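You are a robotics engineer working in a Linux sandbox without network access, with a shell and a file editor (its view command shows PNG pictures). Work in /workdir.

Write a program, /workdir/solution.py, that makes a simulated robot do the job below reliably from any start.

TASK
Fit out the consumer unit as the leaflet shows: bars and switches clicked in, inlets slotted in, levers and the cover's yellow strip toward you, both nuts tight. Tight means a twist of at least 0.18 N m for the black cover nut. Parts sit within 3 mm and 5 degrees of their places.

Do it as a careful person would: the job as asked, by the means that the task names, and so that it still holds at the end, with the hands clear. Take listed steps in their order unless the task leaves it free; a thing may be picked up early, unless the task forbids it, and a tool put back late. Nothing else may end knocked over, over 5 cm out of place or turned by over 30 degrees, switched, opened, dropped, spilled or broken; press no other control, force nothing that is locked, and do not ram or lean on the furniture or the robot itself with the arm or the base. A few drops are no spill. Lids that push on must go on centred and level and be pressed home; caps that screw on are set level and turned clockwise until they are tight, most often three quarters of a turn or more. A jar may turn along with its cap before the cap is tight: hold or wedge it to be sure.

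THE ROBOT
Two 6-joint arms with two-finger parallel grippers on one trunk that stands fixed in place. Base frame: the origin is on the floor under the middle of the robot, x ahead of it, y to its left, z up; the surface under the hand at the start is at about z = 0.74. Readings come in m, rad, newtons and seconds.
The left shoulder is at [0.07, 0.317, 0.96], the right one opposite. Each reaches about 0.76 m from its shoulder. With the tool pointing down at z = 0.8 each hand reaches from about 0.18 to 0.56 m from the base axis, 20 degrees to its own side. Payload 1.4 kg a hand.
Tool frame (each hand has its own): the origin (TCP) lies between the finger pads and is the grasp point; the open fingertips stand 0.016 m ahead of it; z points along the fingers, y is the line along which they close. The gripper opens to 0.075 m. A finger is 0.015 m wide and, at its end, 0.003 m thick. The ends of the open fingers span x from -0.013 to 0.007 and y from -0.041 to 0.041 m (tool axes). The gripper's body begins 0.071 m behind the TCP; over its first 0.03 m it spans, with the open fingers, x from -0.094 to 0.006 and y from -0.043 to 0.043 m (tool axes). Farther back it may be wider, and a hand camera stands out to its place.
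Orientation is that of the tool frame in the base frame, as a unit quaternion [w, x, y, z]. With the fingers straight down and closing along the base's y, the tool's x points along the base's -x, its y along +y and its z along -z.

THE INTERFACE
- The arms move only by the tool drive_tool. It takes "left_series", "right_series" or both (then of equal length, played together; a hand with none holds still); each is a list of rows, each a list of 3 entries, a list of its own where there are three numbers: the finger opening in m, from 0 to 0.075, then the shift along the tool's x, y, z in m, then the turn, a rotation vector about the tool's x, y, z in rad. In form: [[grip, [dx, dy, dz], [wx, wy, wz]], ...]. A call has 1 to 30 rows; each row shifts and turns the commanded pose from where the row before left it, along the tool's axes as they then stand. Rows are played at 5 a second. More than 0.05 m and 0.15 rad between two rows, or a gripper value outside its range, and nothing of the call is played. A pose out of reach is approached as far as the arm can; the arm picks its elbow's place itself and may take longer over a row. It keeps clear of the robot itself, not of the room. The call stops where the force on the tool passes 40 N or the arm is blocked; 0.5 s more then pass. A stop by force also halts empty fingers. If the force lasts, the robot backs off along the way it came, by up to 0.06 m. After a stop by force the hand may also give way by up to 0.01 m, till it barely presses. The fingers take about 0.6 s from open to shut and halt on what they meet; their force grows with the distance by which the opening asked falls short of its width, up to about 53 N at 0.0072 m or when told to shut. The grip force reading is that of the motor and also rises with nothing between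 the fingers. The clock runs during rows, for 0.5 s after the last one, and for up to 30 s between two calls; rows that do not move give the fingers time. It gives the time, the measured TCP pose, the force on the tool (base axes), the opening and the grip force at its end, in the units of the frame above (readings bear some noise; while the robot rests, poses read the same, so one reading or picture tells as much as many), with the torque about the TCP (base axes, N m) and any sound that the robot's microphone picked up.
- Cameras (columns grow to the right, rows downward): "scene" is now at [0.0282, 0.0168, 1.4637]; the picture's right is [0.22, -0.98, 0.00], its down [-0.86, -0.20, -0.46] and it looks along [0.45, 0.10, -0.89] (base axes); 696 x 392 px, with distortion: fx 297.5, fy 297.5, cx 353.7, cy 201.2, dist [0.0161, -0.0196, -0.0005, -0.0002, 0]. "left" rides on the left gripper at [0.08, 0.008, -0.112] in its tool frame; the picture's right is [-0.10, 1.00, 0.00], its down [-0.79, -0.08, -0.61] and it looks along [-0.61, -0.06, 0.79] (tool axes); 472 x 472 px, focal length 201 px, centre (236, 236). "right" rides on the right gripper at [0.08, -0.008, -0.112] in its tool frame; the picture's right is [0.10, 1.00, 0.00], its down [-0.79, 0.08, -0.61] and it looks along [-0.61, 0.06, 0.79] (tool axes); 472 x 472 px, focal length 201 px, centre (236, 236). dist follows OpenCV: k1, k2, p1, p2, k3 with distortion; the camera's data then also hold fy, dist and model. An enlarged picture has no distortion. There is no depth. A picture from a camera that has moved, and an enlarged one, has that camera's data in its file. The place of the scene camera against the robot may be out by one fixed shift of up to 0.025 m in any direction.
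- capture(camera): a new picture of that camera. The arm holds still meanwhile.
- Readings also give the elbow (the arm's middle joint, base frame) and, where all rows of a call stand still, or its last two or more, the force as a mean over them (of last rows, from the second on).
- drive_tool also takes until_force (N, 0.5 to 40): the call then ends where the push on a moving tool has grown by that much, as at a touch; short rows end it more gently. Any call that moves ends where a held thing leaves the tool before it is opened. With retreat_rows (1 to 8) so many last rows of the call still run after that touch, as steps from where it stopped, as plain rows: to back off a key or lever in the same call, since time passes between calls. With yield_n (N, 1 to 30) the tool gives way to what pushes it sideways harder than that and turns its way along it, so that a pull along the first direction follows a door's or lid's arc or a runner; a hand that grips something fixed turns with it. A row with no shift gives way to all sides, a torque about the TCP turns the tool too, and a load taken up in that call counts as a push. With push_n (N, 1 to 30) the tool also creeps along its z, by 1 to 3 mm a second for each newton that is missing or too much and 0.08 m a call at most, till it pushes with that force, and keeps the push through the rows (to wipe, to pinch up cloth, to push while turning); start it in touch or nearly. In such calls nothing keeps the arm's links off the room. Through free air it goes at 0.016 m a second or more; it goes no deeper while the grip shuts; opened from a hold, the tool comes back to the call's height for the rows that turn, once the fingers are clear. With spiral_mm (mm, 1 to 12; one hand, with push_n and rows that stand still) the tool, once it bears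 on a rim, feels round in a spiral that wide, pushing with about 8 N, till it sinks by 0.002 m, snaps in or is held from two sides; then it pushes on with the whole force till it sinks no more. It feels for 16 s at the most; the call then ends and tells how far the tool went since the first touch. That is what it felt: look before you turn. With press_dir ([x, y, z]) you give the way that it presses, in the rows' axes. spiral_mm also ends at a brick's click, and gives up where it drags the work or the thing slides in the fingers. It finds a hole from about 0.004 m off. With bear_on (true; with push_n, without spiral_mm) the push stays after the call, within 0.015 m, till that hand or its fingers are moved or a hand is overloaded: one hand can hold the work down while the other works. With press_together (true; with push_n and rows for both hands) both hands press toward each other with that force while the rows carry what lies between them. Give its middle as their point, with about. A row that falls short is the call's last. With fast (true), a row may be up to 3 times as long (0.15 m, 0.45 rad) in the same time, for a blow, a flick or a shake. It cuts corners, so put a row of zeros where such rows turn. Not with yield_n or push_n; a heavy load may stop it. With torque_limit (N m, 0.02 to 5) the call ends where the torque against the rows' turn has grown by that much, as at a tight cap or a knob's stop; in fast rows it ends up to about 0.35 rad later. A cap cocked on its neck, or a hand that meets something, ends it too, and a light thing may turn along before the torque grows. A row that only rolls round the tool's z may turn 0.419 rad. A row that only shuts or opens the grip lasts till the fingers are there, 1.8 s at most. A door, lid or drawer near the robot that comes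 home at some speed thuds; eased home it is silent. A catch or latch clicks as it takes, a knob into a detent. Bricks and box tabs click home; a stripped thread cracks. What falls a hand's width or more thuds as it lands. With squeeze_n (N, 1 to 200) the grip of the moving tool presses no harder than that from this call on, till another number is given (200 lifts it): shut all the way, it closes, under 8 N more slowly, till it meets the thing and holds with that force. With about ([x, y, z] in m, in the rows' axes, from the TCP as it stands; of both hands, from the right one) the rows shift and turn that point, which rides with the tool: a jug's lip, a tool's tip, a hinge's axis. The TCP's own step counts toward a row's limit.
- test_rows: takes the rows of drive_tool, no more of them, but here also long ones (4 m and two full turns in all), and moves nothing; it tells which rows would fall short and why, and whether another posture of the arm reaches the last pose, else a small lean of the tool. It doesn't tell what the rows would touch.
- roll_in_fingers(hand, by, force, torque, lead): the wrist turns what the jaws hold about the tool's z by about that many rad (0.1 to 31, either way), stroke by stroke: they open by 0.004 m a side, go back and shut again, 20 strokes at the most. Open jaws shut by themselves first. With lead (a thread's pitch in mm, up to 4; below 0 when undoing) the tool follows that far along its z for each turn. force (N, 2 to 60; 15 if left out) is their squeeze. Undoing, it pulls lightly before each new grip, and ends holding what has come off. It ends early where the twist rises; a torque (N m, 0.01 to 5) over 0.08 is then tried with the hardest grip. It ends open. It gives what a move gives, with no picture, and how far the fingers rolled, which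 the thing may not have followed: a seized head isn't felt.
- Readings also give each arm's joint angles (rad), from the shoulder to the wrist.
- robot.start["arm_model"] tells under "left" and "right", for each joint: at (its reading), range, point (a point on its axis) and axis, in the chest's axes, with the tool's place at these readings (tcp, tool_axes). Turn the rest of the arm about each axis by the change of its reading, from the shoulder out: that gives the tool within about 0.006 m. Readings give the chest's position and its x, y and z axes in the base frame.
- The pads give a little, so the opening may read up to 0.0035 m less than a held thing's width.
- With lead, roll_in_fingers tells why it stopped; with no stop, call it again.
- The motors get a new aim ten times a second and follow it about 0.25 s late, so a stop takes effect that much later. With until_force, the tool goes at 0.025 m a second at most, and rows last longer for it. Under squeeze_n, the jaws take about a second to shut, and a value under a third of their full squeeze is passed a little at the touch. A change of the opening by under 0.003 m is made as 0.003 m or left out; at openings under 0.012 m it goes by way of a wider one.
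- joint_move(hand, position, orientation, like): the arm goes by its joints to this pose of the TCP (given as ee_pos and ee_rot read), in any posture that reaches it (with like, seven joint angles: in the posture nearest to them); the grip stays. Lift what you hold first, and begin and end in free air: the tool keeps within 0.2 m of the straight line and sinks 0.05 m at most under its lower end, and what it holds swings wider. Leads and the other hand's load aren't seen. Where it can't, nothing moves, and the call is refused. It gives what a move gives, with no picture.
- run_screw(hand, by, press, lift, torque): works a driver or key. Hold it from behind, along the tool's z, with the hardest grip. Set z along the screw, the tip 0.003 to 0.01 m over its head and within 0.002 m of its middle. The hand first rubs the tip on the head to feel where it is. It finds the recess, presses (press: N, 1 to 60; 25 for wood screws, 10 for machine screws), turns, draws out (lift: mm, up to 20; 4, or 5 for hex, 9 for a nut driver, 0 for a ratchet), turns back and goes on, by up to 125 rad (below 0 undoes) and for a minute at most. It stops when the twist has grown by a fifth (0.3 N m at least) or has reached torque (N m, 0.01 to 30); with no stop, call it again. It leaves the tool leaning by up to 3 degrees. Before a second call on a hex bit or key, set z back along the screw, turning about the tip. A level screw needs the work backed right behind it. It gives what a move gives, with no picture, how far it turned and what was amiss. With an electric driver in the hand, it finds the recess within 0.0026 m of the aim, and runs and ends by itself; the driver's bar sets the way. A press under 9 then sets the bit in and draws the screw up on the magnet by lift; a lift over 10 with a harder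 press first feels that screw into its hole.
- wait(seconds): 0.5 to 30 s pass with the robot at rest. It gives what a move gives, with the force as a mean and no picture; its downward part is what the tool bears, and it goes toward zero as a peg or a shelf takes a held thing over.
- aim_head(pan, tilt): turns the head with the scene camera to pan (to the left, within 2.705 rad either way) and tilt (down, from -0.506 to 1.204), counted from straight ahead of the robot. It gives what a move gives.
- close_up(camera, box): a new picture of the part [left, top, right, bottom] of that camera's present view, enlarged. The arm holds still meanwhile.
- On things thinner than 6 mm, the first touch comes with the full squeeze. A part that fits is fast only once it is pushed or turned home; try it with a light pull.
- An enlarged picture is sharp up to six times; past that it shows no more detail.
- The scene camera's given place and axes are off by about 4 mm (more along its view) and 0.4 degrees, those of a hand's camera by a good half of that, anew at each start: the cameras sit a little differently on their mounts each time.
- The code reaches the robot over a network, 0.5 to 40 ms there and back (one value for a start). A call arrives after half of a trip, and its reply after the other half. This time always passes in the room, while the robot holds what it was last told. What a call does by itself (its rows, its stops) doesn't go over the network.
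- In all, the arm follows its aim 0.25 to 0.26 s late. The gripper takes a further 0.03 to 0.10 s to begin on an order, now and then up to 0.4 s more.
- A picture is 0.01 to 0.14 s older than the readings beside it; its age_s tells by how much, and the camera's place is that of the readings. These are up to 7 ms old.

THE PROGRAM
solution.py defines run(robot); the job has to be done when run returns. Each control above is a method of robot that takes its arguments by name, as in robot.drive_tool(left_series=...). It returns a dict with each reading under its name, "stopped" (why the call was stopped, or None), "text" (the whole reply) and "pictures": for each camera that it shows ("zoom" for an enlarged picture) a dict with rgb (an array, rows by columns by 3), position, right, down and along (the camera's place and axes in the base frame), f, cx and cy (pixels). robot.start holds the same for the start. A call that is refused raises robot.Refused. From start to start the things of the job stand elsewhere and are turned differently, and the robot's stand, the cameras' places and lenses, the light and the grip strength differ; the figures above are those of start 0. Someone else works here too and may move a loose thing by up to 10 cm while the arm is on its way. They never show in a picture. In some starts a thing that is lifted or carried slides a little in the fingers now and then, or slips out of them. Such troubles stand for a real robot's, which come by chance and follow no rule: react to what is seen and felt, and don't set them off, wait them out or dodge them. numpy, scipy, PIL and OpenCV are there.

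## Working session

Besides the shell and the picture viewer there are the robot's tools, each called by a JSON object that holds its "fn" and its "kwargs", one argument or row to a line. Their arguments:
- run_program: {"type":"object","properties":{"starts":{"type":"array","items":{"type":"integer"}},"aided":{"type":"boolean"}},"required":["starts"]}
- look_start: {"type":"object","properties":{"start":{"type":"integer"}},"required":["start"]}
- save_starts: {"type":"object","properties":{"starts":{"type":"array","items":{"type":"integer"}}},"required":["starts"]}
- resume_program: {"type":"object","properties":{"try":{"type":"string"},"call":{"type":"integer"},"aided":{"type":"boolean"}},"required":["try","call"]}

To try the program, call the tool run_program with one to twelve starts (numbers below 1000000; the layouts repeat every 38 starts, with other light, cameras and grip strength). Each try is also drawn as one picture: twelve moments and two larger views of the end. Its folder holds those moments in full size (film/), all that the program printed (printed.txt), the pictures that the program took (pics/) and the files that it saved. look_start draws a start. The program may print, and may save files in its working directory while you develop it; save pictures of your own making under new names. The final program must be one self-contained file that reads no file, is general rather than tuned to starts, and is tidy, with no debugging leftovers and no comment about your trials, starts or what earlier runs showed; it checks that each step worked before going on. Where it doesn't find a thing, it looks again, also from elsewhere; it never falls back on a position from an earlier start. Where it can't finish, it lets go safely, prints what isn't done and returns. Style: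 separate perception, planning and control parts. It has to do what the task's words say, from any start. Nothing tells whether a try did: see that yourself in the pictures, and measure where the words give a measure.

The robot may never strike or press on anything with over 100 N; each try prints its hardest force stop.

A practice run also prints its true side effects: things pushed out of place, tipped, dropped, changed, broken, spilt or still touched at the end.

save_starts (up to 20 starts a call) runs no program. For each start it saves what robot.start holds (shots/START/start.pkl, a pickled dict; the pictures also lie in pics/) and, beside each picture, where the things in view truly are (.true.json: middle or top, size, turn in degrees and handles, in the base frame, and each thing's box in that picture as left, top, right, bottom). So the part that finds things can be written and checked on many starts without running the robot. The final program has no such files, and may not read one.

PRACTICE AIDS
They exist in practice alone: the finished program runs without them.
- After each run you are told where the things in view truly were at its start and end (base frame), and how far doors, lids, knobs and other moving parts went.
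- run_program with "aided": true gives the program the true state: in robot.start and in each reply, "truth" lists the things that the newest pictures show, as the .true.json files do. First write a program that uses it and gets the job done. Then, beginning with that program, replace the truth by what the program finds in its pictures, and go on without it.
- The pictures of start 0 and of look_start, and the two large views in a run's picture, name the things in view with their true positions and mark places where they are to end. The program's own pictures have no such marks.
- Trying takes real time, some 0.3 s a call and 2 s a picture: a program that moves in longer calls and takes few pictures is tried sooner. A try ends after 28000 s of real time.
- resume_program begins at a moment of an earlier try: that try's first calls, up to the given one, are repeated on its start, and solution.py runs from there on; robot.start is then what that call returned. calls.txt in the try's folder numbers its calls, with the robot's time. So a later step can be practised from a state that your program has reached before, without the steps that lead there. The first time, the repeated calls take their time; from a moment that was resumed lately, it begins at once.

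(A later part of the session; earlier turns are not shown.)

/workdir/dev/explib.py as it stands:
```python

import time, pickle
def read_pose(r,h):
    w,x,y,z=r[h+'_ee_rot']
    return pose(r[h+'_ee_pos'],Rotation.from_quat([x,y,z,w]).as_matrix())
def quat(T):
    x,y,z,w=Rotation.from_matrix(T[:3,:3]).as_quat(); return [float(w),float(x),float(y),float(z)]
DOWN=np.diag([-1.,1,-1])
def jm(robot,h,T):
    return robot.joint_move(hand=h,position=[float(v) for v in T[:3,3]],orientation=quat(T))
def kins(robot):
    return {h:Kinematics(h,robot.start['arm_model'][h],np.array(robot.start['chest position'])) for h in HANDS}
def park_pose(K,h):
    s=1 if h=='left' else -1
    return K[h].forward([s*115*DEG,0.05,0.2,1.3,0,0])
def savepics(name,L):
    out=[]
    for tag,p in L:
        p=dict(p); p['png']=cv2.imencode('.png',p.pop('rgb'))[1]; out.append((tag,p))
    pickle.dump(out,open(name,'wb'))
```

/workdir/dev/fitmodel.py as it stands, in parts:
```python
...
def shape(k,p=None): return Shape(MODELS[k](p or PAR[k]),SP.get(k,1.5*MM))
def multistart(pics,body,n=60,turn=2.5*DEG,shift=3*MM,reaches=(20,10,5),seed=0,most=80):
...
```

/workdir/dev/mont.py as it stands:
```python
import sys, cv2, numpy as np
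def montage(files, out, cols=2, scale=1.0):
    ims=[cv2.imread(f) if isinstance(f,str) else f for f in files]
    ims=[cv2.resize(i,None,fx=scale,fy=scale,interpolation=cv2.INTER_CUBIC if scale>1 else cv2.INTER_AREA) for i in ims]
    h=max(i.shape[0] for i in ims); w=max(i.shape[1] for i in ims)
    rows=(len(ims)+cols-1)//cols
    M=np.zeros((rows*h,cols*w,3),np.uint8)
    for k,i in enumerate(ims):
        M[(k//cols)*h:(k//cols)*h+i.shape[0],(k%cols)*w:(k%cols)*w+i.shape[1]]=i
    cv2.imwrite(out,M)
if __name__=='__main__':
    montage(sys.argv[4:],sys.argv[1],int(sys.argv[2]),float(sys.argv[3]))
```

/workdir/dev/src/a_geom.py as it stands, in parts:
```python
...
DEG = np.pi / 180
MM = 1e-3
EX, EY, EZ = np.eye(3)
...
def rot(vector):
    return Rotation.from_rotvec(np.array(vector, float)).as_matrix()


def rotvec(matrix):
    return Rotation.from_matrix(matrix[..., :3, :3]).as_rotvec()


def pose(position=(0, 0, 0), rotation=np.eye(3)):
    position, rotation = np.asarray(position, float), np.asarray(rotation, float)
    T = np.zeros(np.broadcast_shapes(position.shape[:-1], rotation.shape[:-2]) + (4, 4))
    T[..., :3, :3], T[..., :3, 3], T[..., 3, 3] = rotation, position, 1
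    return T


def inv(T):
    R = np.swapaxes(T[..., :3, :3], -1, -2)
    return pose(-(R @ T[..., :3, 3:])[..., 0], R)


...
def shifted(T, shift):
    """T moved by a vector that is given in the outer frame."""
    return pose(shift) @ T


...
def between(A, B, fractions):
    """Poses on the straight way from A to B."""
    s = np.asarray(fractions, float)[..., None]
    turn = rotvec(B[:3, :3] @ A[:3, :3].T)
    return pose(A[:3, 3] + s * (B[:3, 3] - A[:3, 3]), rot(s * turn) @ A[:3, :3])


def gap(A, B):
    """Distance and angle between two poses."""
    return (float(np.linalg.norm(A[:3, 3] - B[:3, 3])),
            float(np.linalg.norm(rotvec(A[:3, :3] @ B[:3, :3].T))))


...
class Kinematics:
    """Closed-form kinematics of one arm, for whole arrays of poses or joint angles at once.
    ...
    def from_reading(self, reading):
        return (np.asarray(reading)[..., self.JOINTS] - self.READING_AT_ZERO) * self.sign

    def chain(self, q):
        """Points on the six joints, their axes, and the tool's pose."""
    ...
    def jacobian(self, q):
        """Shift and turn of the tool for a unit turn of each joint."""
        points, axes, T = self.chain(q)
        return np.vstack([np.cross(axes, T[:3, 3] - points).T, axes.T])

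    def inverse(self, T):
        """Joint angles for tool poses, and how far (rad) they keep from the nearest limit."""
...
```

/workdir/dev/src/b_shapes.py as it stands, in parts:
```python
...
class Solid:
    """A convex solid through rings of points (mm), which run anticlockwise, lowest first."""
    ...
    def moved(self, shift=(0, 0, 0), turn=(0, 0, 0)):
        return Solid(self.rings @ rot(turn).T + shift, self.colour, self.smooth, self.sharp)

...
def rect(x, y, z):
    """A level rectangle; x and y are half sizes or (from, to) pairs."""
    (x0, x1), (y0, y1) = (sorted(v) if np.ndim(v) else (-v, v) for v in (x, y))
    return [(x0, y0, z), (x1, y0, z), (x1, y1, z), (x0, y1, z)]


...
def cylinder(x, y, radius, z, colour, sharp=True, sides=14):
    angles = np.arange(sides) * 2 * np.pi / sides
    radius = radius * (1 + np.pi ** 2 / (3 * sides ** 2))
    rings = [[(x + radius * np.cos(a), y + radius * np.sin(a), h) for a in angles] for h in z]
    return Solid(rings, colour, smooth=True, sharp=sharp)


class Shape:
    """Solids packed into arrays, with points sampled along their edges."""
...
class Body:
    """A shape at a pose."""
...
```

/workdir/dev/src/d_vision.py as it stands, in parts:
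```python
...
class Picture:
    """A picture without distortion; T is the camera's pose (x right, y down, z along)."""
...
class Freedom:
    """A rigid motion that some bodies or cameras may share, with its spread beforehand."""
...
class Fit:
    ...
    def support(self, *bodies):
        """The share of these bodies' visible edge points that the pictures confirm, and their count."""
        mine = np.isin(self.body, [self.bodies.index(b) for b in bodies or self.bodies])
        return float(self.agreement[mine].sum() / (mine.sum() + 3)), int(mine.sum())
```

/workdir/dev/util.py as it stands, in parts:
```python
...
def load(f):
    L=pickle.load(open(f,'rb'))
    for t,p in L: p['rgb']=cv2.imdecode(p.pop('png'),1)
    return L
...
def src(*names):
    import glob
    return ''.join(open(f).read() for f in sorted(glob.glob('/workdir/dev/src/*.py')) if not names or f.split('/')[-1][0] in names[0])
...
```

View /tmp/a.png

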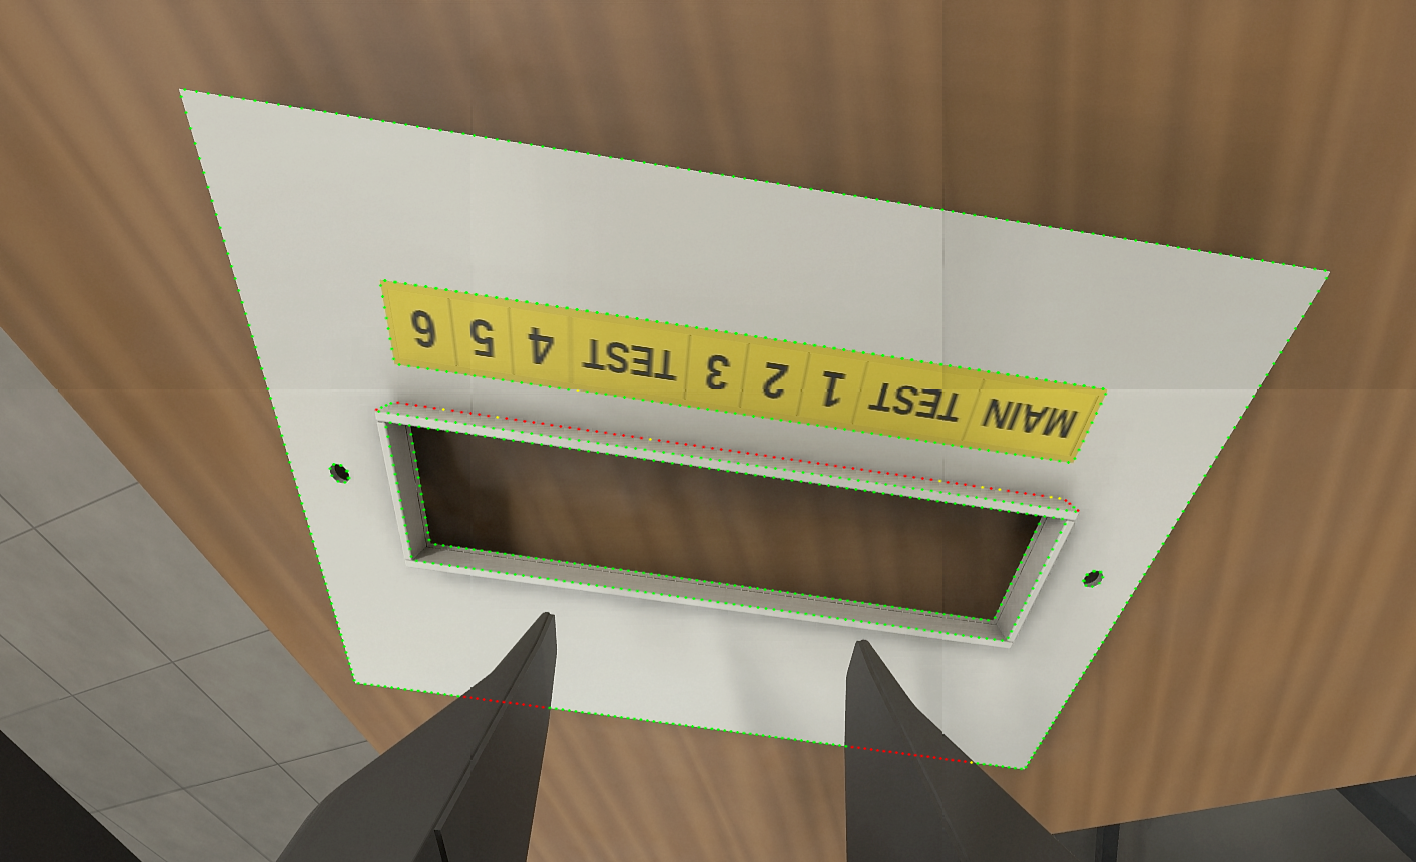

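```bash
cd /workdir; cat > dev/src/c_models.py <<'EOF'


SIDES = (-1, 1)
UPRIGHT_DISC = (np.pi / 2, 0, 0)

# Places in the unit's frame (mm): x runs along the rail to the right, y away from the robot.
FLOOR, RIM, POST_X, POST_TOP, STUD_TOP = 3, 21, 138, 52, 68.5
RAIL_SEAT, PITCH, COVER_TOP = 5, 18.2, 33
BAR_X, BAR_Y = (-80, 0, 80), -66
INLET_X, INLET_Y = (-84, -28, 28, 84), 80.1


def switch_shape(modules, colour):
    """A rail switch standing on its feet, with the lever toward -y."""
    w = 9 * modules - 0.15
    solids = [box(w, 41, (5.6, 44), WHITE), box(w, 22.1, (44, 66), WHITE),
              box(w - 2.1, (-16.7, -10.4), (66, 73), colour), box(w - 2, (-18, 0), (66, 66.4), colour)]
    for s in SIDES:
        foot = (17.8 * s, 41 * s)
        solids.append(Solid([rect(w - 1.5, (20.1 * s, 40 * s), 0), rect(w, foot, 2.5), rect(w, foot, 5.6)], WHITE))
        for x in 18 * (np.arange(modules) - (modules - 1) / 2):
            solids.append(cylinder(x, 32 * s, 3.8, (44, 44.2), STEEL, sharp=False, sides=8))
            solids.append(box((x - 3.9, x + 3.9), (41 * s, 41.2 * s), (20, 30), BLACK))
    if colour == BLUE:
        solids.append(box((4.2, 12.9), (7.2, 16), (66, 67.6), YELLOW))
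    return Shape(solids)


def bar_shape(colour):
    solids = [Solid([rect(29, 5.5, 0), rect(30, 6.5, 1), rect(30, 6.5, 16)], colour), box(28, 3.75, (16, 24), BRASS)]
    for x in 9 * (np.arange(6) - 2.5):
        solids.append(cylinder(x, 0, 2.6, (24, 26), STEEL, sharp=False, sides=8))
        solids.append(cylinder(x, 20, 1.95, (-3.85, 3.85), BLACK, sides=8).moved(turn=UPRIGHT_DISC))
    return Shape(solids, 1.2 * MM)


def inlet_shape():
    return Shape([box(17.3, 6.9, (0, 36), SLATE), box(22, 2, (0, 35), SLATE),
                  cylinder(0, 18, 11.5, (-7.4, 7.4), (190, 180, 170)).moved(turn=UPRIGHT_DISC)], 1.2 * MM)


def nut_shape():
    return Shape([cylinder(0, 0, 12.2, (12, 26), BLACK), cylinder(0, 0, 8.5, (0, 2), BLACK),
                  cylinder(0, 0, 6, (2, 12), BLACK), cylinder(0, 0, 2.75, (26, 26.05), SOOT, sides=8)], MM)


def cover_shape():
    """The cover with its window and the collar round it; the yellow strip lies toward -y."""
    plate, collar = (COVER_TOP - 2.5, COVER_TOP), (COVER_TOP, 46)
    solids = [box(111, (-60, -38), (COVER_TOP, COVER_TOP + 0.2), YELLOW)]
    for s in SIDES:
        solids += [box(155, (23.5 * s, 95 * s), plate, WHITE), box((111 * s, 155 * s), 23.5, plate, WHITE),
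                   box(155, (92 * s, 95 * s), (0, plate[0]), WHITE), box((152 * s, 155 * s), 92, (0, plate[0]), WHITE),
                   box(113.9, (23.5 * s, 26.4 * s), collar, WHITE), box((111 * s, 113.9 * s), 23.5, collar, WHITE),
                   cylinder(POST_X * s, 0, 3.3, (COVER_TOP, COVER_TOP + 0.05), BLACK, sharp=False, sides=8)]
    return Shape(solids, 2.5 * MM)


def pocket(x, y, half_x, half_y, cheek, top, wall, lead):
    """Two U-shaped guides with a lead-in, which take a part by its ends."""
    levels = ((0, FLOOR), (0, top - lead), (lead, top))
    solids = []
    for s in SIDES:
        end = x + s * (half_x + wall)
        across = (y - half_y - wall, y + half_y + wall)
        solids.append(Solid([rect((x + s * (half_x + d), end), across, z) for d, z in levels], GREY))
        for r in SIDES:
            rings = [rect((x + s * cheek, end), (y + r * (half_y + d), y + r * (half_y + wall)), z) for d, z in levels]
            solids.append(Solid(rings, GREY))
    return solids


def unit_shape():
    solids = [box(155, 95, (0, FLOOR), GREY), box(155, (-95, -92.1), (FLOOR, RIM), GREY),
              box(121, 17.5, (FLOOR, 10.5), STEEL, sharp=False)]
    for s in SIDES:
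        stop = [rect((x * s, 118 * s), 22, z) for x, z in ((109.5, FLOOR), (109.5, 25), (112.5, 29.2))]
        solids += [box((152.1 * s, 155 * s), 92.1, (FLOOR, RIM), GREY), Solid(stop, SLATE),
                   box((112 * s, 155 * s), (92.1, 95), (FLOOR, RIM), GREY),
                   box((155 * s, 177 * s), 11.9, (0, FLOOR), GREY),
                   cylinder(POST_X * s, 0, 7, (FLOOR, POST_TOP), GREY),
                   cylinder(POST_X * s, 0, 2.5, (POST_TOP, STUD_TOP), STEEL, sharp=False, sides=8)]
    for x in BAR_X:
        solids += pocket(x, BAR_Y, 30.3, 6.8, 24.4, 9, 2.7, 2.3)
    for x in INLET_X:
        solids += pocket(x, INLET_Y, 22.3, 2.3, 18.3, 27.2, 3.1, 1.8)
    return Shape(solids, 2.5 * MM)


SHAPES = {"breaker": switch_shape(1, BLACK), "main switch": switch_shape(2, RED),
          "leakage switch": switch_shape(2, BLUE), "earth bar": bar_shape(GREEN),
          "neutral bar": bar_shape(BLUE), "inlet": inlet_shape(), "nut": nut_shape(),
          "cover": cover_shape(), "unit": unit_shape()}
EOF
cat > dev/exp4.py <<'EOF'

def run(robot):
    K=kins(robot); L=[]; log=[]
    jm(robot,'right',park_pose(K,'right'))
    h='left'; rng=np.random.default_rng(1)
    st={'cmd':pose([0.45,0.16,0.85],rot(EZ*-30*DEG)@DOWN)}
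    jm(robot,h,st['cmd'])
    def go(T,tag,pic=True,n=None,g=0.075):
        d,a=gap(T,st['cmd']); n=n or max(1,int(np.ceil(max(d/0.03,a/0.14))))
        rows=[];A=st['cmd']
        for B in between(st['cmd'],T,np.arange(1,n+1)/n):
            D=inv(A)@B; rows.append([g,D[:3,3].tolist(),rotvec(D).tolist()]); A=B
        r=robot.drive_tool(**{h+'_series':rows}); st['cmd']=T
        e=dict(tag=tag,cmd=T,T=read_pose(r,h),q=r[h+'_joint angles'],F=r[h+'_wrist_force'],M=r[h+'_ft_torque'],t=r['clock'],stopped=r['stopped'],g=r[h+'_gripper_width']); log.append(e)
        if pic: L.append((e,robot.close_up(camera=h,box=[86,0,386,300])['pictures']['zoom']))
    go(st['cmd'],'zero');go(st['cmd'],'zero',False);go(st['cmd'],'zero',False)
    for ax,name in zip(np.eye(3),'xyz'):
        for s in [1]*6+[-1]*8: go(shifted(st['cmd'],ax*s*0.0015),name)
    for i in range(30):
        while True:
            R=rot(rng.normal(size=3)*[.3,.3,0])@rot(EZ*rng.uniform(-130,80)*DEG)@DOWN
            T=pose(np.array([0.42,0.14,0.87])+rng.uniform(-1,1,3)*[.08,.12,.02],R)
            if K[h].inverse(between(st['cmd'],T,np.linspace(0,1,20)))[1].min()>0.08 and R[2,2]<-0.8: break
        go(T,'rand')
    pickle.dump(log,open('log.pkl','wb')); savepics('ctl.pkl',L)
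    jm(robot,'left',pose([0.3,0.4,1.0],DOWN));jm(robot,'left',park_pose(K,'left')); robot.aim_head(pan=2.6,tilt=0)
    for c in ('left','right','scene'): robot.capture(camera=c)
EOF
cat dev/src/a_geom.py dev/explib.py dev/exp4.py > solution.py
```

```text
(no output)
```

{"fn": "run_program", "kwargs": {
  "starts": [0,76]
}}

```text
start 0: the program ran to its end; ended at 128 s after 156 calls; force stops 0; side effects: none; picture: runs/008_start0/film.png
truly, at the start (base frame, m): cable inlet middle [0.425, 0.303, 0.758], turned 15.0 degrees; cable inlet middle [0.506, -0.029, 0.758], turned -53.0 degrees; cable inlet middle [0.258, 0.074, 0.758], turned -127.0 degrees; cable inlet middle [0.305, 0.14, 0.758], turned -113.0 degrees; white front cover middle [0.497, -0.259, 0.763], turned 166.0 degrees; red main switch middle [0.189, 0.457, 0.758], turned 89.0 degrees; blue earth leakage switch middle [0.651, 0.478, 0.758], turned 16.0 degrees; narrow circuit breaker middle [0.495, 0.404, 0.776], turned -50.0 degrees; narrow circuit breaker middle [0.344, 0.549, 0.776], turned -86.0 degrees; narrow circuit breaker middle [0.303, 0.475, 0.776], turned -78.0 degrees; blue earth leakage switch middle [0.537, 0.286, 0.758], turned -164.0 degrees; narrow circuit breaker middle [0.334, 0.437, 0.776], turned -79.0 degrees; narrow circuit breaker middle [0.35, 0.391, 0.776], turned -83.0 degrees; narrow circuit breaker middle [0.279, 0.309, 0.776], turned -94.0 degrees; green earth bar middle [0.189, 0.551, 0.746], turned -145.0 degrees; blue neutral bar middle [0.451, 0.605, 0.746], turned -13.0 degrees
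truly, at the end (base frame, m): cable inlet middle [0.425, 0.303, 0.758], turned 15.0 degrees; cable inlet middle [0.305, 0.14, 0.758], turned -113.0 degrees; red main switch middle [0.189, 0.457, 0.758], turned 89.0 degrees; narrow circuit breaker middle [0.495, 0.404, 0.776], turned -50.0 degrees; blue earth leakage switch middle [0.537, 0.286, 0.758], turned -164.0 degrees; narrow circuit breaker middle [0.35, 0.391, 0.776], turned -83.0 degrees; narrow circuit breaker middle [0.279, 0.309, 0.776], turned -94.0 degrees; green earth bar middle [0.189, 0.551, 0.746], turned -145.0 degrees; blue neutral bar middle [0.23, 0.198, 0.746], turned 47.0 degrees

start 76: the program ran to its end; ended at 127 s after 156 calls; force stops 0; side effects: none; picture: runs/008_start76/film.png
truly, at the start (base frame, m): cable inlet middle [0.425, 0.303, 0.758], turned 15.0 degrees; cable inlet middle [0.506, -0.029, 0.758], turned -53.0 degrees; cable inlet middle [0.258, 0.074, 0.758], turned -127.0 degrees; cable inlet middle [0.305, 0.14, 0.758], turned -113.0 degrees; white front cover middle [0.497, -0.259, 0.763], turned 166.0 degrees; red main switch middle [0.189, 0.457, 0.758], turned 89.0 degrees; blue earth leakage switch middle [0.651, 0.478, 0.758], turned 16.0 degrees; narrow circuit breaker middle [0.495, 0.404, 0.776], turned -50.0 degrees; narrow circuit breaker middle [0.344, 0.549, 0.776], turned -86.0 degrees; narrow circuit breaker middle [0.303, 0.475, 0.776], turned -78.0 degrees; blue earth leakage switch middle [0.537, 0.286, 0.758], turned -164.0 degrees; narrow circuit breaker middle [0.334, 0.437, 0.776], turned -79.0 degrees; narrow circuit breaker middle [0.35, 0.391, 0.776], turned -83.0 degrees; narrow circuit breaker middle [0.279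, 0.309, 0.776], turned -94.0 degrees; green earth bar middle [0.189, 0.551, 0.746], turned -145.0 degrees; blue neutral bar middle [0.451, 0.605, 0.746], turned -13.0 degrees
truly, at the end (base frame, m): cable inlet middle [0.425, 0.303, 0.758], turned 15.0 degrees; cable inlet middle [0.305, 0.14, 0.758], turned -113.0 degrees; red main switch middle [0.189, 0.457, 0.758], turned 89.0 degrees; narrow circuit breaker middle [0.495, 0.404, 0.776], turned -50.0 degrees; blue earth leakage switch middle [0.537, 0.286, 0.758], turned -164.0 degrees; narrow circuit breaker middle [0.35, 0.391, 0.776], turned -83.0 degrees; narrow circuit breaker middle [0.279, 0.309, 0.776], turned -94.0 degrees; green earth bar middle [0.189, 0.551, 0.746], turned -145.0 degrees; blue neutral bar middle [0.23, 0.198, 0.746], turned 47.0 degrees
```

```bash
cd /workdir/dev; for s in 0 76; do cp ../runs/008_start$s/ctl.pkl ../data/ctl_$s.pkl; done; cat > an4.py <<'EOF'
from fitmodel import *
exec(src('c'))
np.set_printoptions(precision=1,suppress=True,linewidth=200,sign=' ',floatmode='fixed')
TB=pose([0.426,0.137,0.74],rot(EZ*-77*DEG)); U=Body(SHAPES['unit'],TB)
for s in (0,76):
    d=pickle.load(open('/workdir/shots/0/start.pkl','rb')); K=Kinematics('left',d['arm_model']['left'],np.array(d['chest position']))
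    L=load(f'../data/ctl_{s}.pkl'); E=None; out=[]
    for i,(e,p) in enumerate(L):
        pic=Picture(p); C=pic.T
        if E is None: multistart([pic],U,n=60,reaches=(20,8,4))
        else:
            pic.T=C@E
            if e['tag']=='rand': multistart([pic],U,n=24,reaches=(20,8,4))
        F=Fit([pic],[U],[Freedom([pic],pic.T[:3,3],5*MM,2*DEG)],reaches=(8,4,3,3)); E=inv(C)@pic.T
        true=pic.T@inv(C)@e['T']; out.append(dict(e,true=true,sup=F.support(),C=C,Ct=pic.T))
        q=K.from_reading(e['q']); qc=K.inverse(e['cmd'])[0]
        if i==0: c0=e['cmd'][:3,3]
        if s==0 and (i<52): print(e['tag'],((e['cmd'][:3,3]-c0)/MM) if e['tag']!='rand' else '',(e['T'][:3,3]-(c0 if e['tag']!='rand' else e['cmd'][:3,3]))/MM,'dq',(qc-q)*1000,'F',np.array(e['F']),'true-read',(true[:3,3]-e['T'][:3,3])/MM,'%.2f'%F.support()[0])
    pickle.dump(out,open(f'../data/ctlfit_{s}.pkl','wb'))
EOF
python3 an4.py | sed 's/  */ /g'
```

```text
zero [ 0.0 0.0 0.0] [-2.0 -1.0 3.4] dq [ 6.4 14.4 -10.9 1.0 -3.2 -11.0] F [-5.6 1.1 -0.4] true-read [ 3.5 -5.2 -6.7] 0.70
x [ 1.5 0.0 0.0] [ 0.7 -2.0 3.3] dq [ 7.6 13.7 -10.1 3.0 -3.2 -9.8] F [-3.4 2.0 0.3] true-read [ 3.6 -5.2 -6.7] 0.72
x [ 3.0 0.0 0.0] [ 2.7 -1.8 2.6] dq [ 7.8 13.1 -10.5 5.9 -3.2 -8.7] F [-3.8 1.0 0.1] true-read [ 3.6 -5.4 -6.5] 0.73
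x [ 4.5 0.0 0.0] [ 4.5 -1.9 2.4] dq [ 6.9 12.6 -8.0 8.0 -3.2 -7.5] F [-5.4 1.3 -0.3] true-read [ 3.8 -5.2 -6.6] 0.74
x [ 6.0 0.0 0.0] [ 6.1 -2.1 3.0] dq [ 6.0 12.1 -7.6 6.1 -3.2 -6.4] F [-5.6 1.6 -0.4] true-read [ 4.0 -5.3 -6.6] 0.75
x [ 7.5 0.0 0.0] [ 7.8 -1.6 3.0] dq [ 5.2 11.7 -7.4 6.3 -3.2 -5.2] F [-5.9 1.6 -0.8] true-read [ 4.0 -5.2 -6.6] 0.75
x [ 9.0 0.0 0.0] [ 9.0 -2.0 2.8] dq [ 6.3 13.3 -8.3 7.6 -3.2 -4.1] F [-3.8 1.1 -0.3] true-read [ 3.8 -5.1 -6.6] 0.75
x [ 7.5 0.0 0.0] [ 9.1 -2.0 2.8] dq [ 5.2 6.7 1.6 4.3 -3.2 -5.2] F [-2.5 0.4 -1.8] true-read [ 3.8 -5.1 -6.6] 0.74
x [ 6.0 0.0 0.0] [ 9.0 -2.0 2.9] dq [ 4.0 1.1 11.4 -0.9 -3.2 -6.4] F [-0.4 -0.6 0.1] true-read [ 3.8 -5.1 -6.6] 0.74
x [ 4.5 0.0 0.0] [ 5.9 -1.0 0.5] dq [ 2.9 -5.4 11.0 -4.0 -3.2 -7.5] F [ 2.0 -2.1 1.0] true-read [ 3.7 -4.9 -6.8] 0.74
x [ 3.0 0.0 0.0] [ 3.8 -0.2 -1.2] dq [ 1.8 -9.9 13.5 -8.1 -3.2 -8.7] F [ 6.3 -2.2 0.9] true-read [ 3.9 -5.1 -7.0] 0.71
x [ 1.5 0.0 0.0] [-0.1 0.7 -3.7] dq [ 0.6 -16.3 9.9 -11.0 -3.2 -7.8] F [ 4.3 -1.8 -0.4] true-read [ 3.5 -4.9 -7.2] 0.72
x [ 0.0 0.0 0.0] [-1.8 1.4 -4.8] dq [ 1.4 -18.6 10.1 -12.0 -3.2 -9.0] F [ 4.8 -1.8 -0.6] true-read [ 3.6 -4.5 -7.5] 0.71
x [-1.5 0.0 0.0] [-3.3 1.5 -5.4] dq [ 0.3 -19.9 11.2 -11.8 -3.2 -8.1] F [ 5.0 -1.5 0.2] true-read [ 3.8 -4.1 -7.7] 0.71
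x [-3.0 0.0 0.0] [-4.4 1.7 -5.6] dq [ 1.1 -21.1 10.2 -11.6 -3.2 -8.3] F [ 5.0 -1.7 -0.3] true-read [ 4.1 -4.0 -7.4] 0.71
y [-3.0 1.5 0.0] [-4.7 2.5 -6.1] dq [ 2.2 -23.4 12.4 -11.4 -3.2 -5.2] F [ 5.5 -1.9 0.6] true-read [ 3.9 -4.4 -7.3] 0.71
y [-3.0 3.0 0.0] [-4.3 3.0 -5.8] dq [ 3.3 -23.7 16.5 -13.1 -3.2 -3.1] F [ 3.3 -1.7 -0.3] true-read [ 3.7 -4.9 -7.2] 0.71
y [-3.0 4.5 0.0] [-5.1 3.5 -5.1] dq [ 6.4 -21.0 13.5 -13.9 -3.2 -0.0] F [ 3.7 -2.6 -0.5] true-read [ 3.7 -5.2 -7.3] 0.71
y [-3.0 6.0 0.0] [-6.7 5.4 -5.6] dq [ 6.5 -16.3 3.5 -8.6 -3.2 3.1] F [ 4.1 -1.4 0.3] true-read [ 3.3 -5.1 -7.5] 0.70
y [-3.0 7.5 0.0] [-6.2 6.2 -5.5] dq [ 5.6 -18.5 7.4 -11.3 -3.2 6.2] F [ 2.5 -1.5 -0.4] true-read [ 3.5 -5.2 -7.4] 0.69
y [-3.0 9.0 0.0] [-5.8 7.5 -5.2] dq [ 7.7 -18.7 9.3 -12.0 -3.2 5.3] F [ 4.5 -2.5 0.5] true-read [ 3.4 -5.2 -7.4] 0.70
y [-3.0 7.5 0.0] [-5.9 7.2 -5.2] dq [ 4.6 -16.5 5.4 -10.3 -3.2 4.2] F [ 3.4 -2.1 -0.4] true-read [ 3.6 -5.0 -7.4] 0.69
y [-3.0 6.0 0.0] [-6.0 7.0 -5.2] dq [ 2.5 -16.3 3.5 -9.6 -3.2 1.1] F [ 0.7 -1.1 -1.7] true-read [ 3.6 -4.7 -7.4] 0.70
y [-3.0 4.5 0.0] [-6.1 6.4 -4.9] dq [ -0.6 -14.0 -0.5 -7.9 -3.2 -2.0] F [ 0.7 -0.1 -0.8] true-read [ 3.8 -4.1 -7.3] 0.69
y [-3.0 3.0 0.0] [-6.5 5.8 -5.1] dq [-1.7 -9.7 -4.5 -6.1 -3.2 -5.1] F [ 0.3 -0.5 -0.6] true-read [ 4.0 -3.5 -7.3] 0.70
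y [-3.0 1.5 0.0] [-6.1 5.1 -5.2] dq [-2.8 -9.4 -6.6 -4.4 -3.2 -8.2] F [-1.5 0.8 -0.9] true-read [ 4.2 -3.0 -7.2] 0.69
y [-3.0 0.0 0.0] [-5.8 4.5 -4.6] dq [-3.9 -7.1 -9.8 -2.6 -3.2 -8.3] F [-1.4 1.1 -0.9] true-read [ 4.3 -3.0 -7.3] 0.69
y [-3.0 -1.5 0.0] [-5.0 2.6 -3.4] dq [-6.0 -4.7 -8.0 -0.7 -3.2 -7.4] F [ 0.7 0.6 0.4] true-read [ 4.3 -2.8 -7.3] 0.71
y [-3.0 -3.0 0.0] [-4.7 1.2 -3.1] dq [-5.0 -2.3 -9.2 1.1 -3.2 -8.4] F [-2.2 -0.1 -0.7] true-read [ 4.3 -2.7 -7.1] 0.71
z [-3.0 -3.0 1.5] [-2.7 0.5 -1.1] dq [-5.0 -3.7 -3.7 4.1 -3.2 -8.4] F [-3.5 1.8 -0.6] true-read [ 4.6 -3.1 -7.4] 0.71
z [-3.0 -3.0 3.0] [-2.6 0.3 -0.7] dq [-5.0 -5.1 -5.3 7.1 -3.2 -8.4] F [-1.9 2.3 -0.3] true-read [ 4.6 -3.1 -7.4] 0.71
z [-3.0 -3.0 4.5] [-3.2 0.1 -0.1] dq [-5.0 -6.5 -8.0 7.1 -3.2 -8.4] F [-2.3 2.4 -1.4] true-read [ 4.7 -3.1 -7.5] 0.70
z [-3.0 -3.0 6.0] [-2.8 0.3 1.3] dq [-5.0 -9.9 -4.7 5.1 -3.2 -8.4] F [-4.6 2.0 -1.3] true-read [ 4.9 -3.2 -7.1] 0.71
z [-3.0 -3.0 7.5] [-3.1 0.4 1.6] dq [-5.0 -9.2 -8.4 8.2 -3.2 -8.4] F [-1.2 1.3 -0.8] true-read [ 4.7 -3.1 -7.3] 0.70
z [-3.0 -3.0 9.0] [-3.3 0.1 2.7] dq [ -5.0 -10.5 -7.2 8.3 -3.2 -8.4] F [ 2.0 1.0 -1.3] true-read [ 4.8 -3.1 -7.5] 0.70
z [-3.0 -3.0 7.5] [-3.1 0.1 2.6] dq [-5.0 -9.2 -4.4 5.2 -3.2 -8.4] F [ 0.5 0.2 -0.2] true-read [ 4.7 -3.1 -7.3] 0.71
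z [-3.0 -3.0 6.0] [-3.0 0.1 2.5] dq [-5.0 -7.9 -0.7 0.1 -3.2 -8.4] F [ 1.0 0.3 -0.4] true-read [ 4.5 -3.1 -7.2] 0.70
z [-3.0 -3.0 4.5] [-3.0 0.1 2.4] dq [-5.0 -6.5 3.0 -4.9 -3.2 -8.4] F [ 2.1 -0.7 -0.4] true-read [ 4.6 -3.1 -7.1] 0.71
z [-3.0 -3.0 3.0] [-3.0 0.1 2.4] dq [-5.0 -5.1 6.7 -9.9 -3.2 -8.4] F [ 1.9 -0.5 -0.7] true-read [ 4.6 -3.1 -7.1] 0.70
z [-3.0 -3.0 1.5] [-2.5 0.0 2.0] dq [ -5.0 -3.7 8.3 -11.9 -3.2 -8.4] F [ 2.8 -1.0 0.0] true-read [ 4.2 -2.8 -6.8] 0.71
z [-3.0 -3.0 0.0] [-2.0 -0.2 1.8] dq [ -5.0 -2.3 11.8 -12.9 -3.2 -8.4] F [ 2.2 -0.9 0.4] true-read [ 4.2 -2.8 -6.7] 0.72
z [-3.0 -3.0 -1.5] [-2.1 -0.1 0.7] dq [ -5.0 -0.8 10.3 -14.9 -3.2 -7.4] F [ 2.2 0.6 0.6] true-read [ 4.5 -2.9 -6.7] 0.71
z [-3.0 -3.0 -3.0] [-1.2 -0.7 0.7] dq [ -5.0 0.7 15.7 -14.8 -3.2 -7.4] F [ 1.6 -0.4 0.7] true-read [ 4.4 -2.9 -6.7] 0.71
rand [ 4.0 2.2 -5.5] dq [ -5.1 -16.3 9.7 8.5 -11.4 -5.8] F [ 5.1 -2.3 -0.3] true-read [ 3.2 1.8 -7.5] 0.70
rand [-1.8 4.9 2.0] dq [ -3.8 5.0 -1.1 -17.7 -10.5 7.4] F [-7.3 4.3 0.2] true-read [ 3.5 -7.5 -7.3] 0.73
rand [-0.2 -3.8 3.3] dq [ 5.7 10.0 -1.7 3.6 8.6 -3.2] F [ 0.8 -0.3 -0.5] true-read [ 4.0 -2.3 -8.1] 0.78
rand [-1.4 -1.5 -3.4] dq [ 4.0 -13.4 7.9 -9.8 6.4 8.3] F [ 4.6 -2.4 0.2] true-read [-2.7 -5.6 -6.1] 0.60
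rand [-2.9 4.2 2.8] dq [ -6.5 14.0 -12.6 -9.3 10.8 -10.0] F [-3.0 2.4 -1.7] true-read [ 5.8 -4.5 -3.4] 0.79
rand [ 1.8 -1.1 -5.0] dq [ -8.0 -19.1 10.8 5.5 9.3 6.6] F [ 5.9 -2.9 -0.5] true-read [ 0.4 -8.8 -10.5] 0.70
rand [-2.7 0.6 2.9] dq [ 3.8 14.1 -9.5 -5.8 -10.0 -10.1] F [-4.0 -1.0 0.4] true-read [ 3.7 -0.0 -6.3] 0.85
rand [ 3.3 -1.4 -4.0] dq [ -7.1 -11.7 6.0 12.6 14.3 -10.6] F [ 3.1 -0.8 -1.2] true-read [ 4.3 -4.5 -8.6] 0.71
rand [-1.4 -0.8 2.4] dq [ 5.5 13.3 -12.0 8.4 -5.6 5.8] F [-8.3 2.4 -1.5] true-read [ 1.5 -9.3 0.1] 0.85
```

```bash
cd /workdir/dev; cat > an5.py <<'EOF'
from util import *
exec(src('a'))
np.set_printoptions(precision=1,suppress=True,linewidth=200,floatmode='fixed')
d=pickle.load(open('/workdir/shots/0/start.pkl','rb')); K=Kinematics('left',d['arm_model']['left'],np.array(d['chest position']))
def sk(v): return np.cross(np.eye(3),v)
for s in (0,76):
    E=pickle.load(open(f'../data/ctlfit_{s}.pkl','rb'))
    Q=np.array([K.inverse(e['T'])[0] for e in E]); DQ=np.array([K.inverse(e['cmd'])[0] for e in E])-Q
    print('q from pose vs reading',np.std(Q-np.array([K.from_reading(e['q']) for e in E]),0)*1000,np.mean(Q-np.array([K.from_reading(e['q']) for e in E]),0)*1000)
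    tau=np.array([K.jacobian(q).T@np.r_[e['F'],e['M']] for q,e in zip(Q,E)])
    print('kp',[np.round(np.polyfit(DQ[:,j],-tau[:,j],1),2).tolist() for j in range(6)],[round(np.corrcoef(DQ[:,j],-tau[:,j])[0,1],2).item() for j in range(6)])
    print('dq pct',np.percentile(DQ[43:]*1000,[10,90],axis=0).T.tolist().__repr__()[:0],np.percentile(DQ[43:]*1000,10,axis=0),np.percentile(DQ[43:]*1000,90,axis=0))
    ok=[i for i,e in enumerate(E) if e['sup'][0]>0.55 and (i>42 or i%4==0)]; print(len(ok))
    def feats(i,use):
        q=Q[i];J=K.jacobian(q);P,A,T=K.chain(q);R=T[:3,:3]; F={}
        F['off']=J*0.02
        F['tool']=np.kron(np.eye(2),R)*[.004,.004,.004,.04,.04,.04]
        F['base']=np.block([[np.eye(3),-sk(T[:3,3]-K.root)],[np.zeros((3,3)),np.eye(3)]])*[.01,.01,.003,.003,.003,.02]
        ms=[(1.5,(P[1]+P[2])/2,1),(1.0,(P[2]+P[3])/2,2),(0.5,P[3],2),(0.4,P[4]+0.04*A[4],3),(0.8,T[:3,3]+R@[-.04,0,-.09],5)]
        g=np.array([sum(np.cross(c-P[j],[0,0,-9.8*m])@A[j] for m,c,l in ms if l>=j) for j in range(6)])
        F['grav']=(J*g*0.005)[:,1:]
        F['back']=J*np.tanh(DQ[i]/0.004)*0.003
        F['gback']=(J*np.tanh(g/0.08)*0.003)[:,3:]
        F['scale']=J*(q-Q.mean(0))*0.01
        return [F[u] for u in use]
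    Y=np.array([np.r_[E[i]['true'][:3,3]-E[i]['T'][:3,3],rotvec(E[i]['true']@inv(E[i]['T']))] for i in ok]); sg=np.array([.7e-3]*3+[.003]*3)
    for use in (['off','base'],['off','tool','base'],['off','tool','base','grav'],['off','tool','base','grav','back'],['off','tool','base','grav','back','gback'],['off','tool','base','grav','back','gback','scale']):
        A=np.vstack([np.hstack(feats(i,use))/sg[:,None] for i in ok]); y=(Y/sg).ravel()
        x=np.linalg.solve(A.T@A+np.eye(A.shape[1]),A.T@y); r=(y-A@x).reshape(-1,6)*sg
        print(use,'rms',r.std(0)*1000)
        if len(use)==6:
            k=0
            for u,f in zip(use,feats(0,use)): print('   ',u,x[k:k+f.shape[1]]); k+=f.shape[1]
EOF
python3 an5.py
```

```text
q from pose vs reading [0.7 0.8 1.6 1.5 0.9 0.9] [ 0.2 -0.2  1.3 -1.1  0.1  0.3]
kp [[31.88, 0.08], [-29.99, -0.25], [116.21, 0.02], [-55.56, 0.02], [0.9, 0.0], [3.28, 0.01]] [0.49, -0.68, 0.83, -0.49, 0.04, 0.16]
dq pct  [ -9.0 -18.9 -14.1 -11.5 -10.5 -11.6] [ 3.7 13.7 11.2 11.9 10.4  5.7]
41
['off', 'base'] rms [2.2 2.6 0.8 4.0 4.5 3.3]
['off', 'tool', 'base'] rms [0.8 1.0 0.4 2.8 3.4 3.0]
['off', 'tool', 'base', 'grav'] rms [0.6 0.9 0.3 1.6 1.8 2.9]
['off', 'tool', 'base', 'grav', 'back'] rms [0.3 0.4 0.2 1.1 1.3 0.8]
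['off', 'tool', 'base', 'grav', 'back', 'gback'] rms [0.2 0.3 0.2 1.1 1.2 0.8]
    off [ 0.4 -0.2 -0.6 -2.2 -1.0  0.2]
    tool [-1.0 -0.0  1.4  0.1 -0.1  0.5]
    base [-1.2 -0.2 -0.5  0.7 -1.2  0.4]
    grav [ 0.1  0.2  1.3 -0.0  0.0]
    back [-1.2 -0.1  0.0 -0.3 -0.6 -0.4]
    gback [0.7 0.4 0.1]
['off', 'tool', 'base', 'grav', 'back', 'gback', 'scale'] rms [0.2 0.3 0.2 1.1 1.2 0.8]
q from pose vs reading [0.8 1.0 1.6 1.5 0.9 1.0] [ 0.3 -0.3  1.0 -0.8 -0.1  0.2]
kp [[25.39, 0.08], [-23.53, -0.23], [85.79, 0.07], [-46.17, -0.03], [2.23, -0.01], [2.67, 0.0]] [0.31, -0.5, 0.7, -0.41, 0.13, 0.16]
dq pct  [ -8.4 -18.2 -11.4 -11.6 -11.1 -11.5] [ 3.2 13.3 12.5 11.7 13.8  5.9]
41
['off', 'base'] rms [1.4 1.3 0.8 4.1 3.7 3.2]
['off', 'tool', 'base'] rms [0.9 1.0 0.8 3.7 3.7 3.3]
['off', 'tool', 'base', 'grav'] rms [0.8 0.9 0.7 2.8 2.9 3.2]
['off', 'tool', 'base', 'grav', 'back'] rms [0.7 0.5 0.7 2.3 2.5 2.0]
['off', 'tool', 'base', 'grav', 'back', 'gback'] rms [0.6 0.5 0.7 2.3 2.5 2.0]
    off [ 0.4 -0.3 -0.6 -2.4 -1.0  0.3]
    tool [-0.4 -0.0 -0.2 -0.0 -0.0  0.5]
    base [-1.2 -0.2 -0.4  0.4 -2.4  0.4]
    grav [ 0.1  0.3  1.2  0.0 -0.0]
    back [-1.1 -0.2 -0.0 -0.3 -0.8 -0.5]
    gback [ 0.6  0.4 -0.1]
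['off', 'tool', 'base', 'grav', 'back', 'gback', 'scale'] rms [0.6 0.5 0.6 2.3 2.4 2.0]
```

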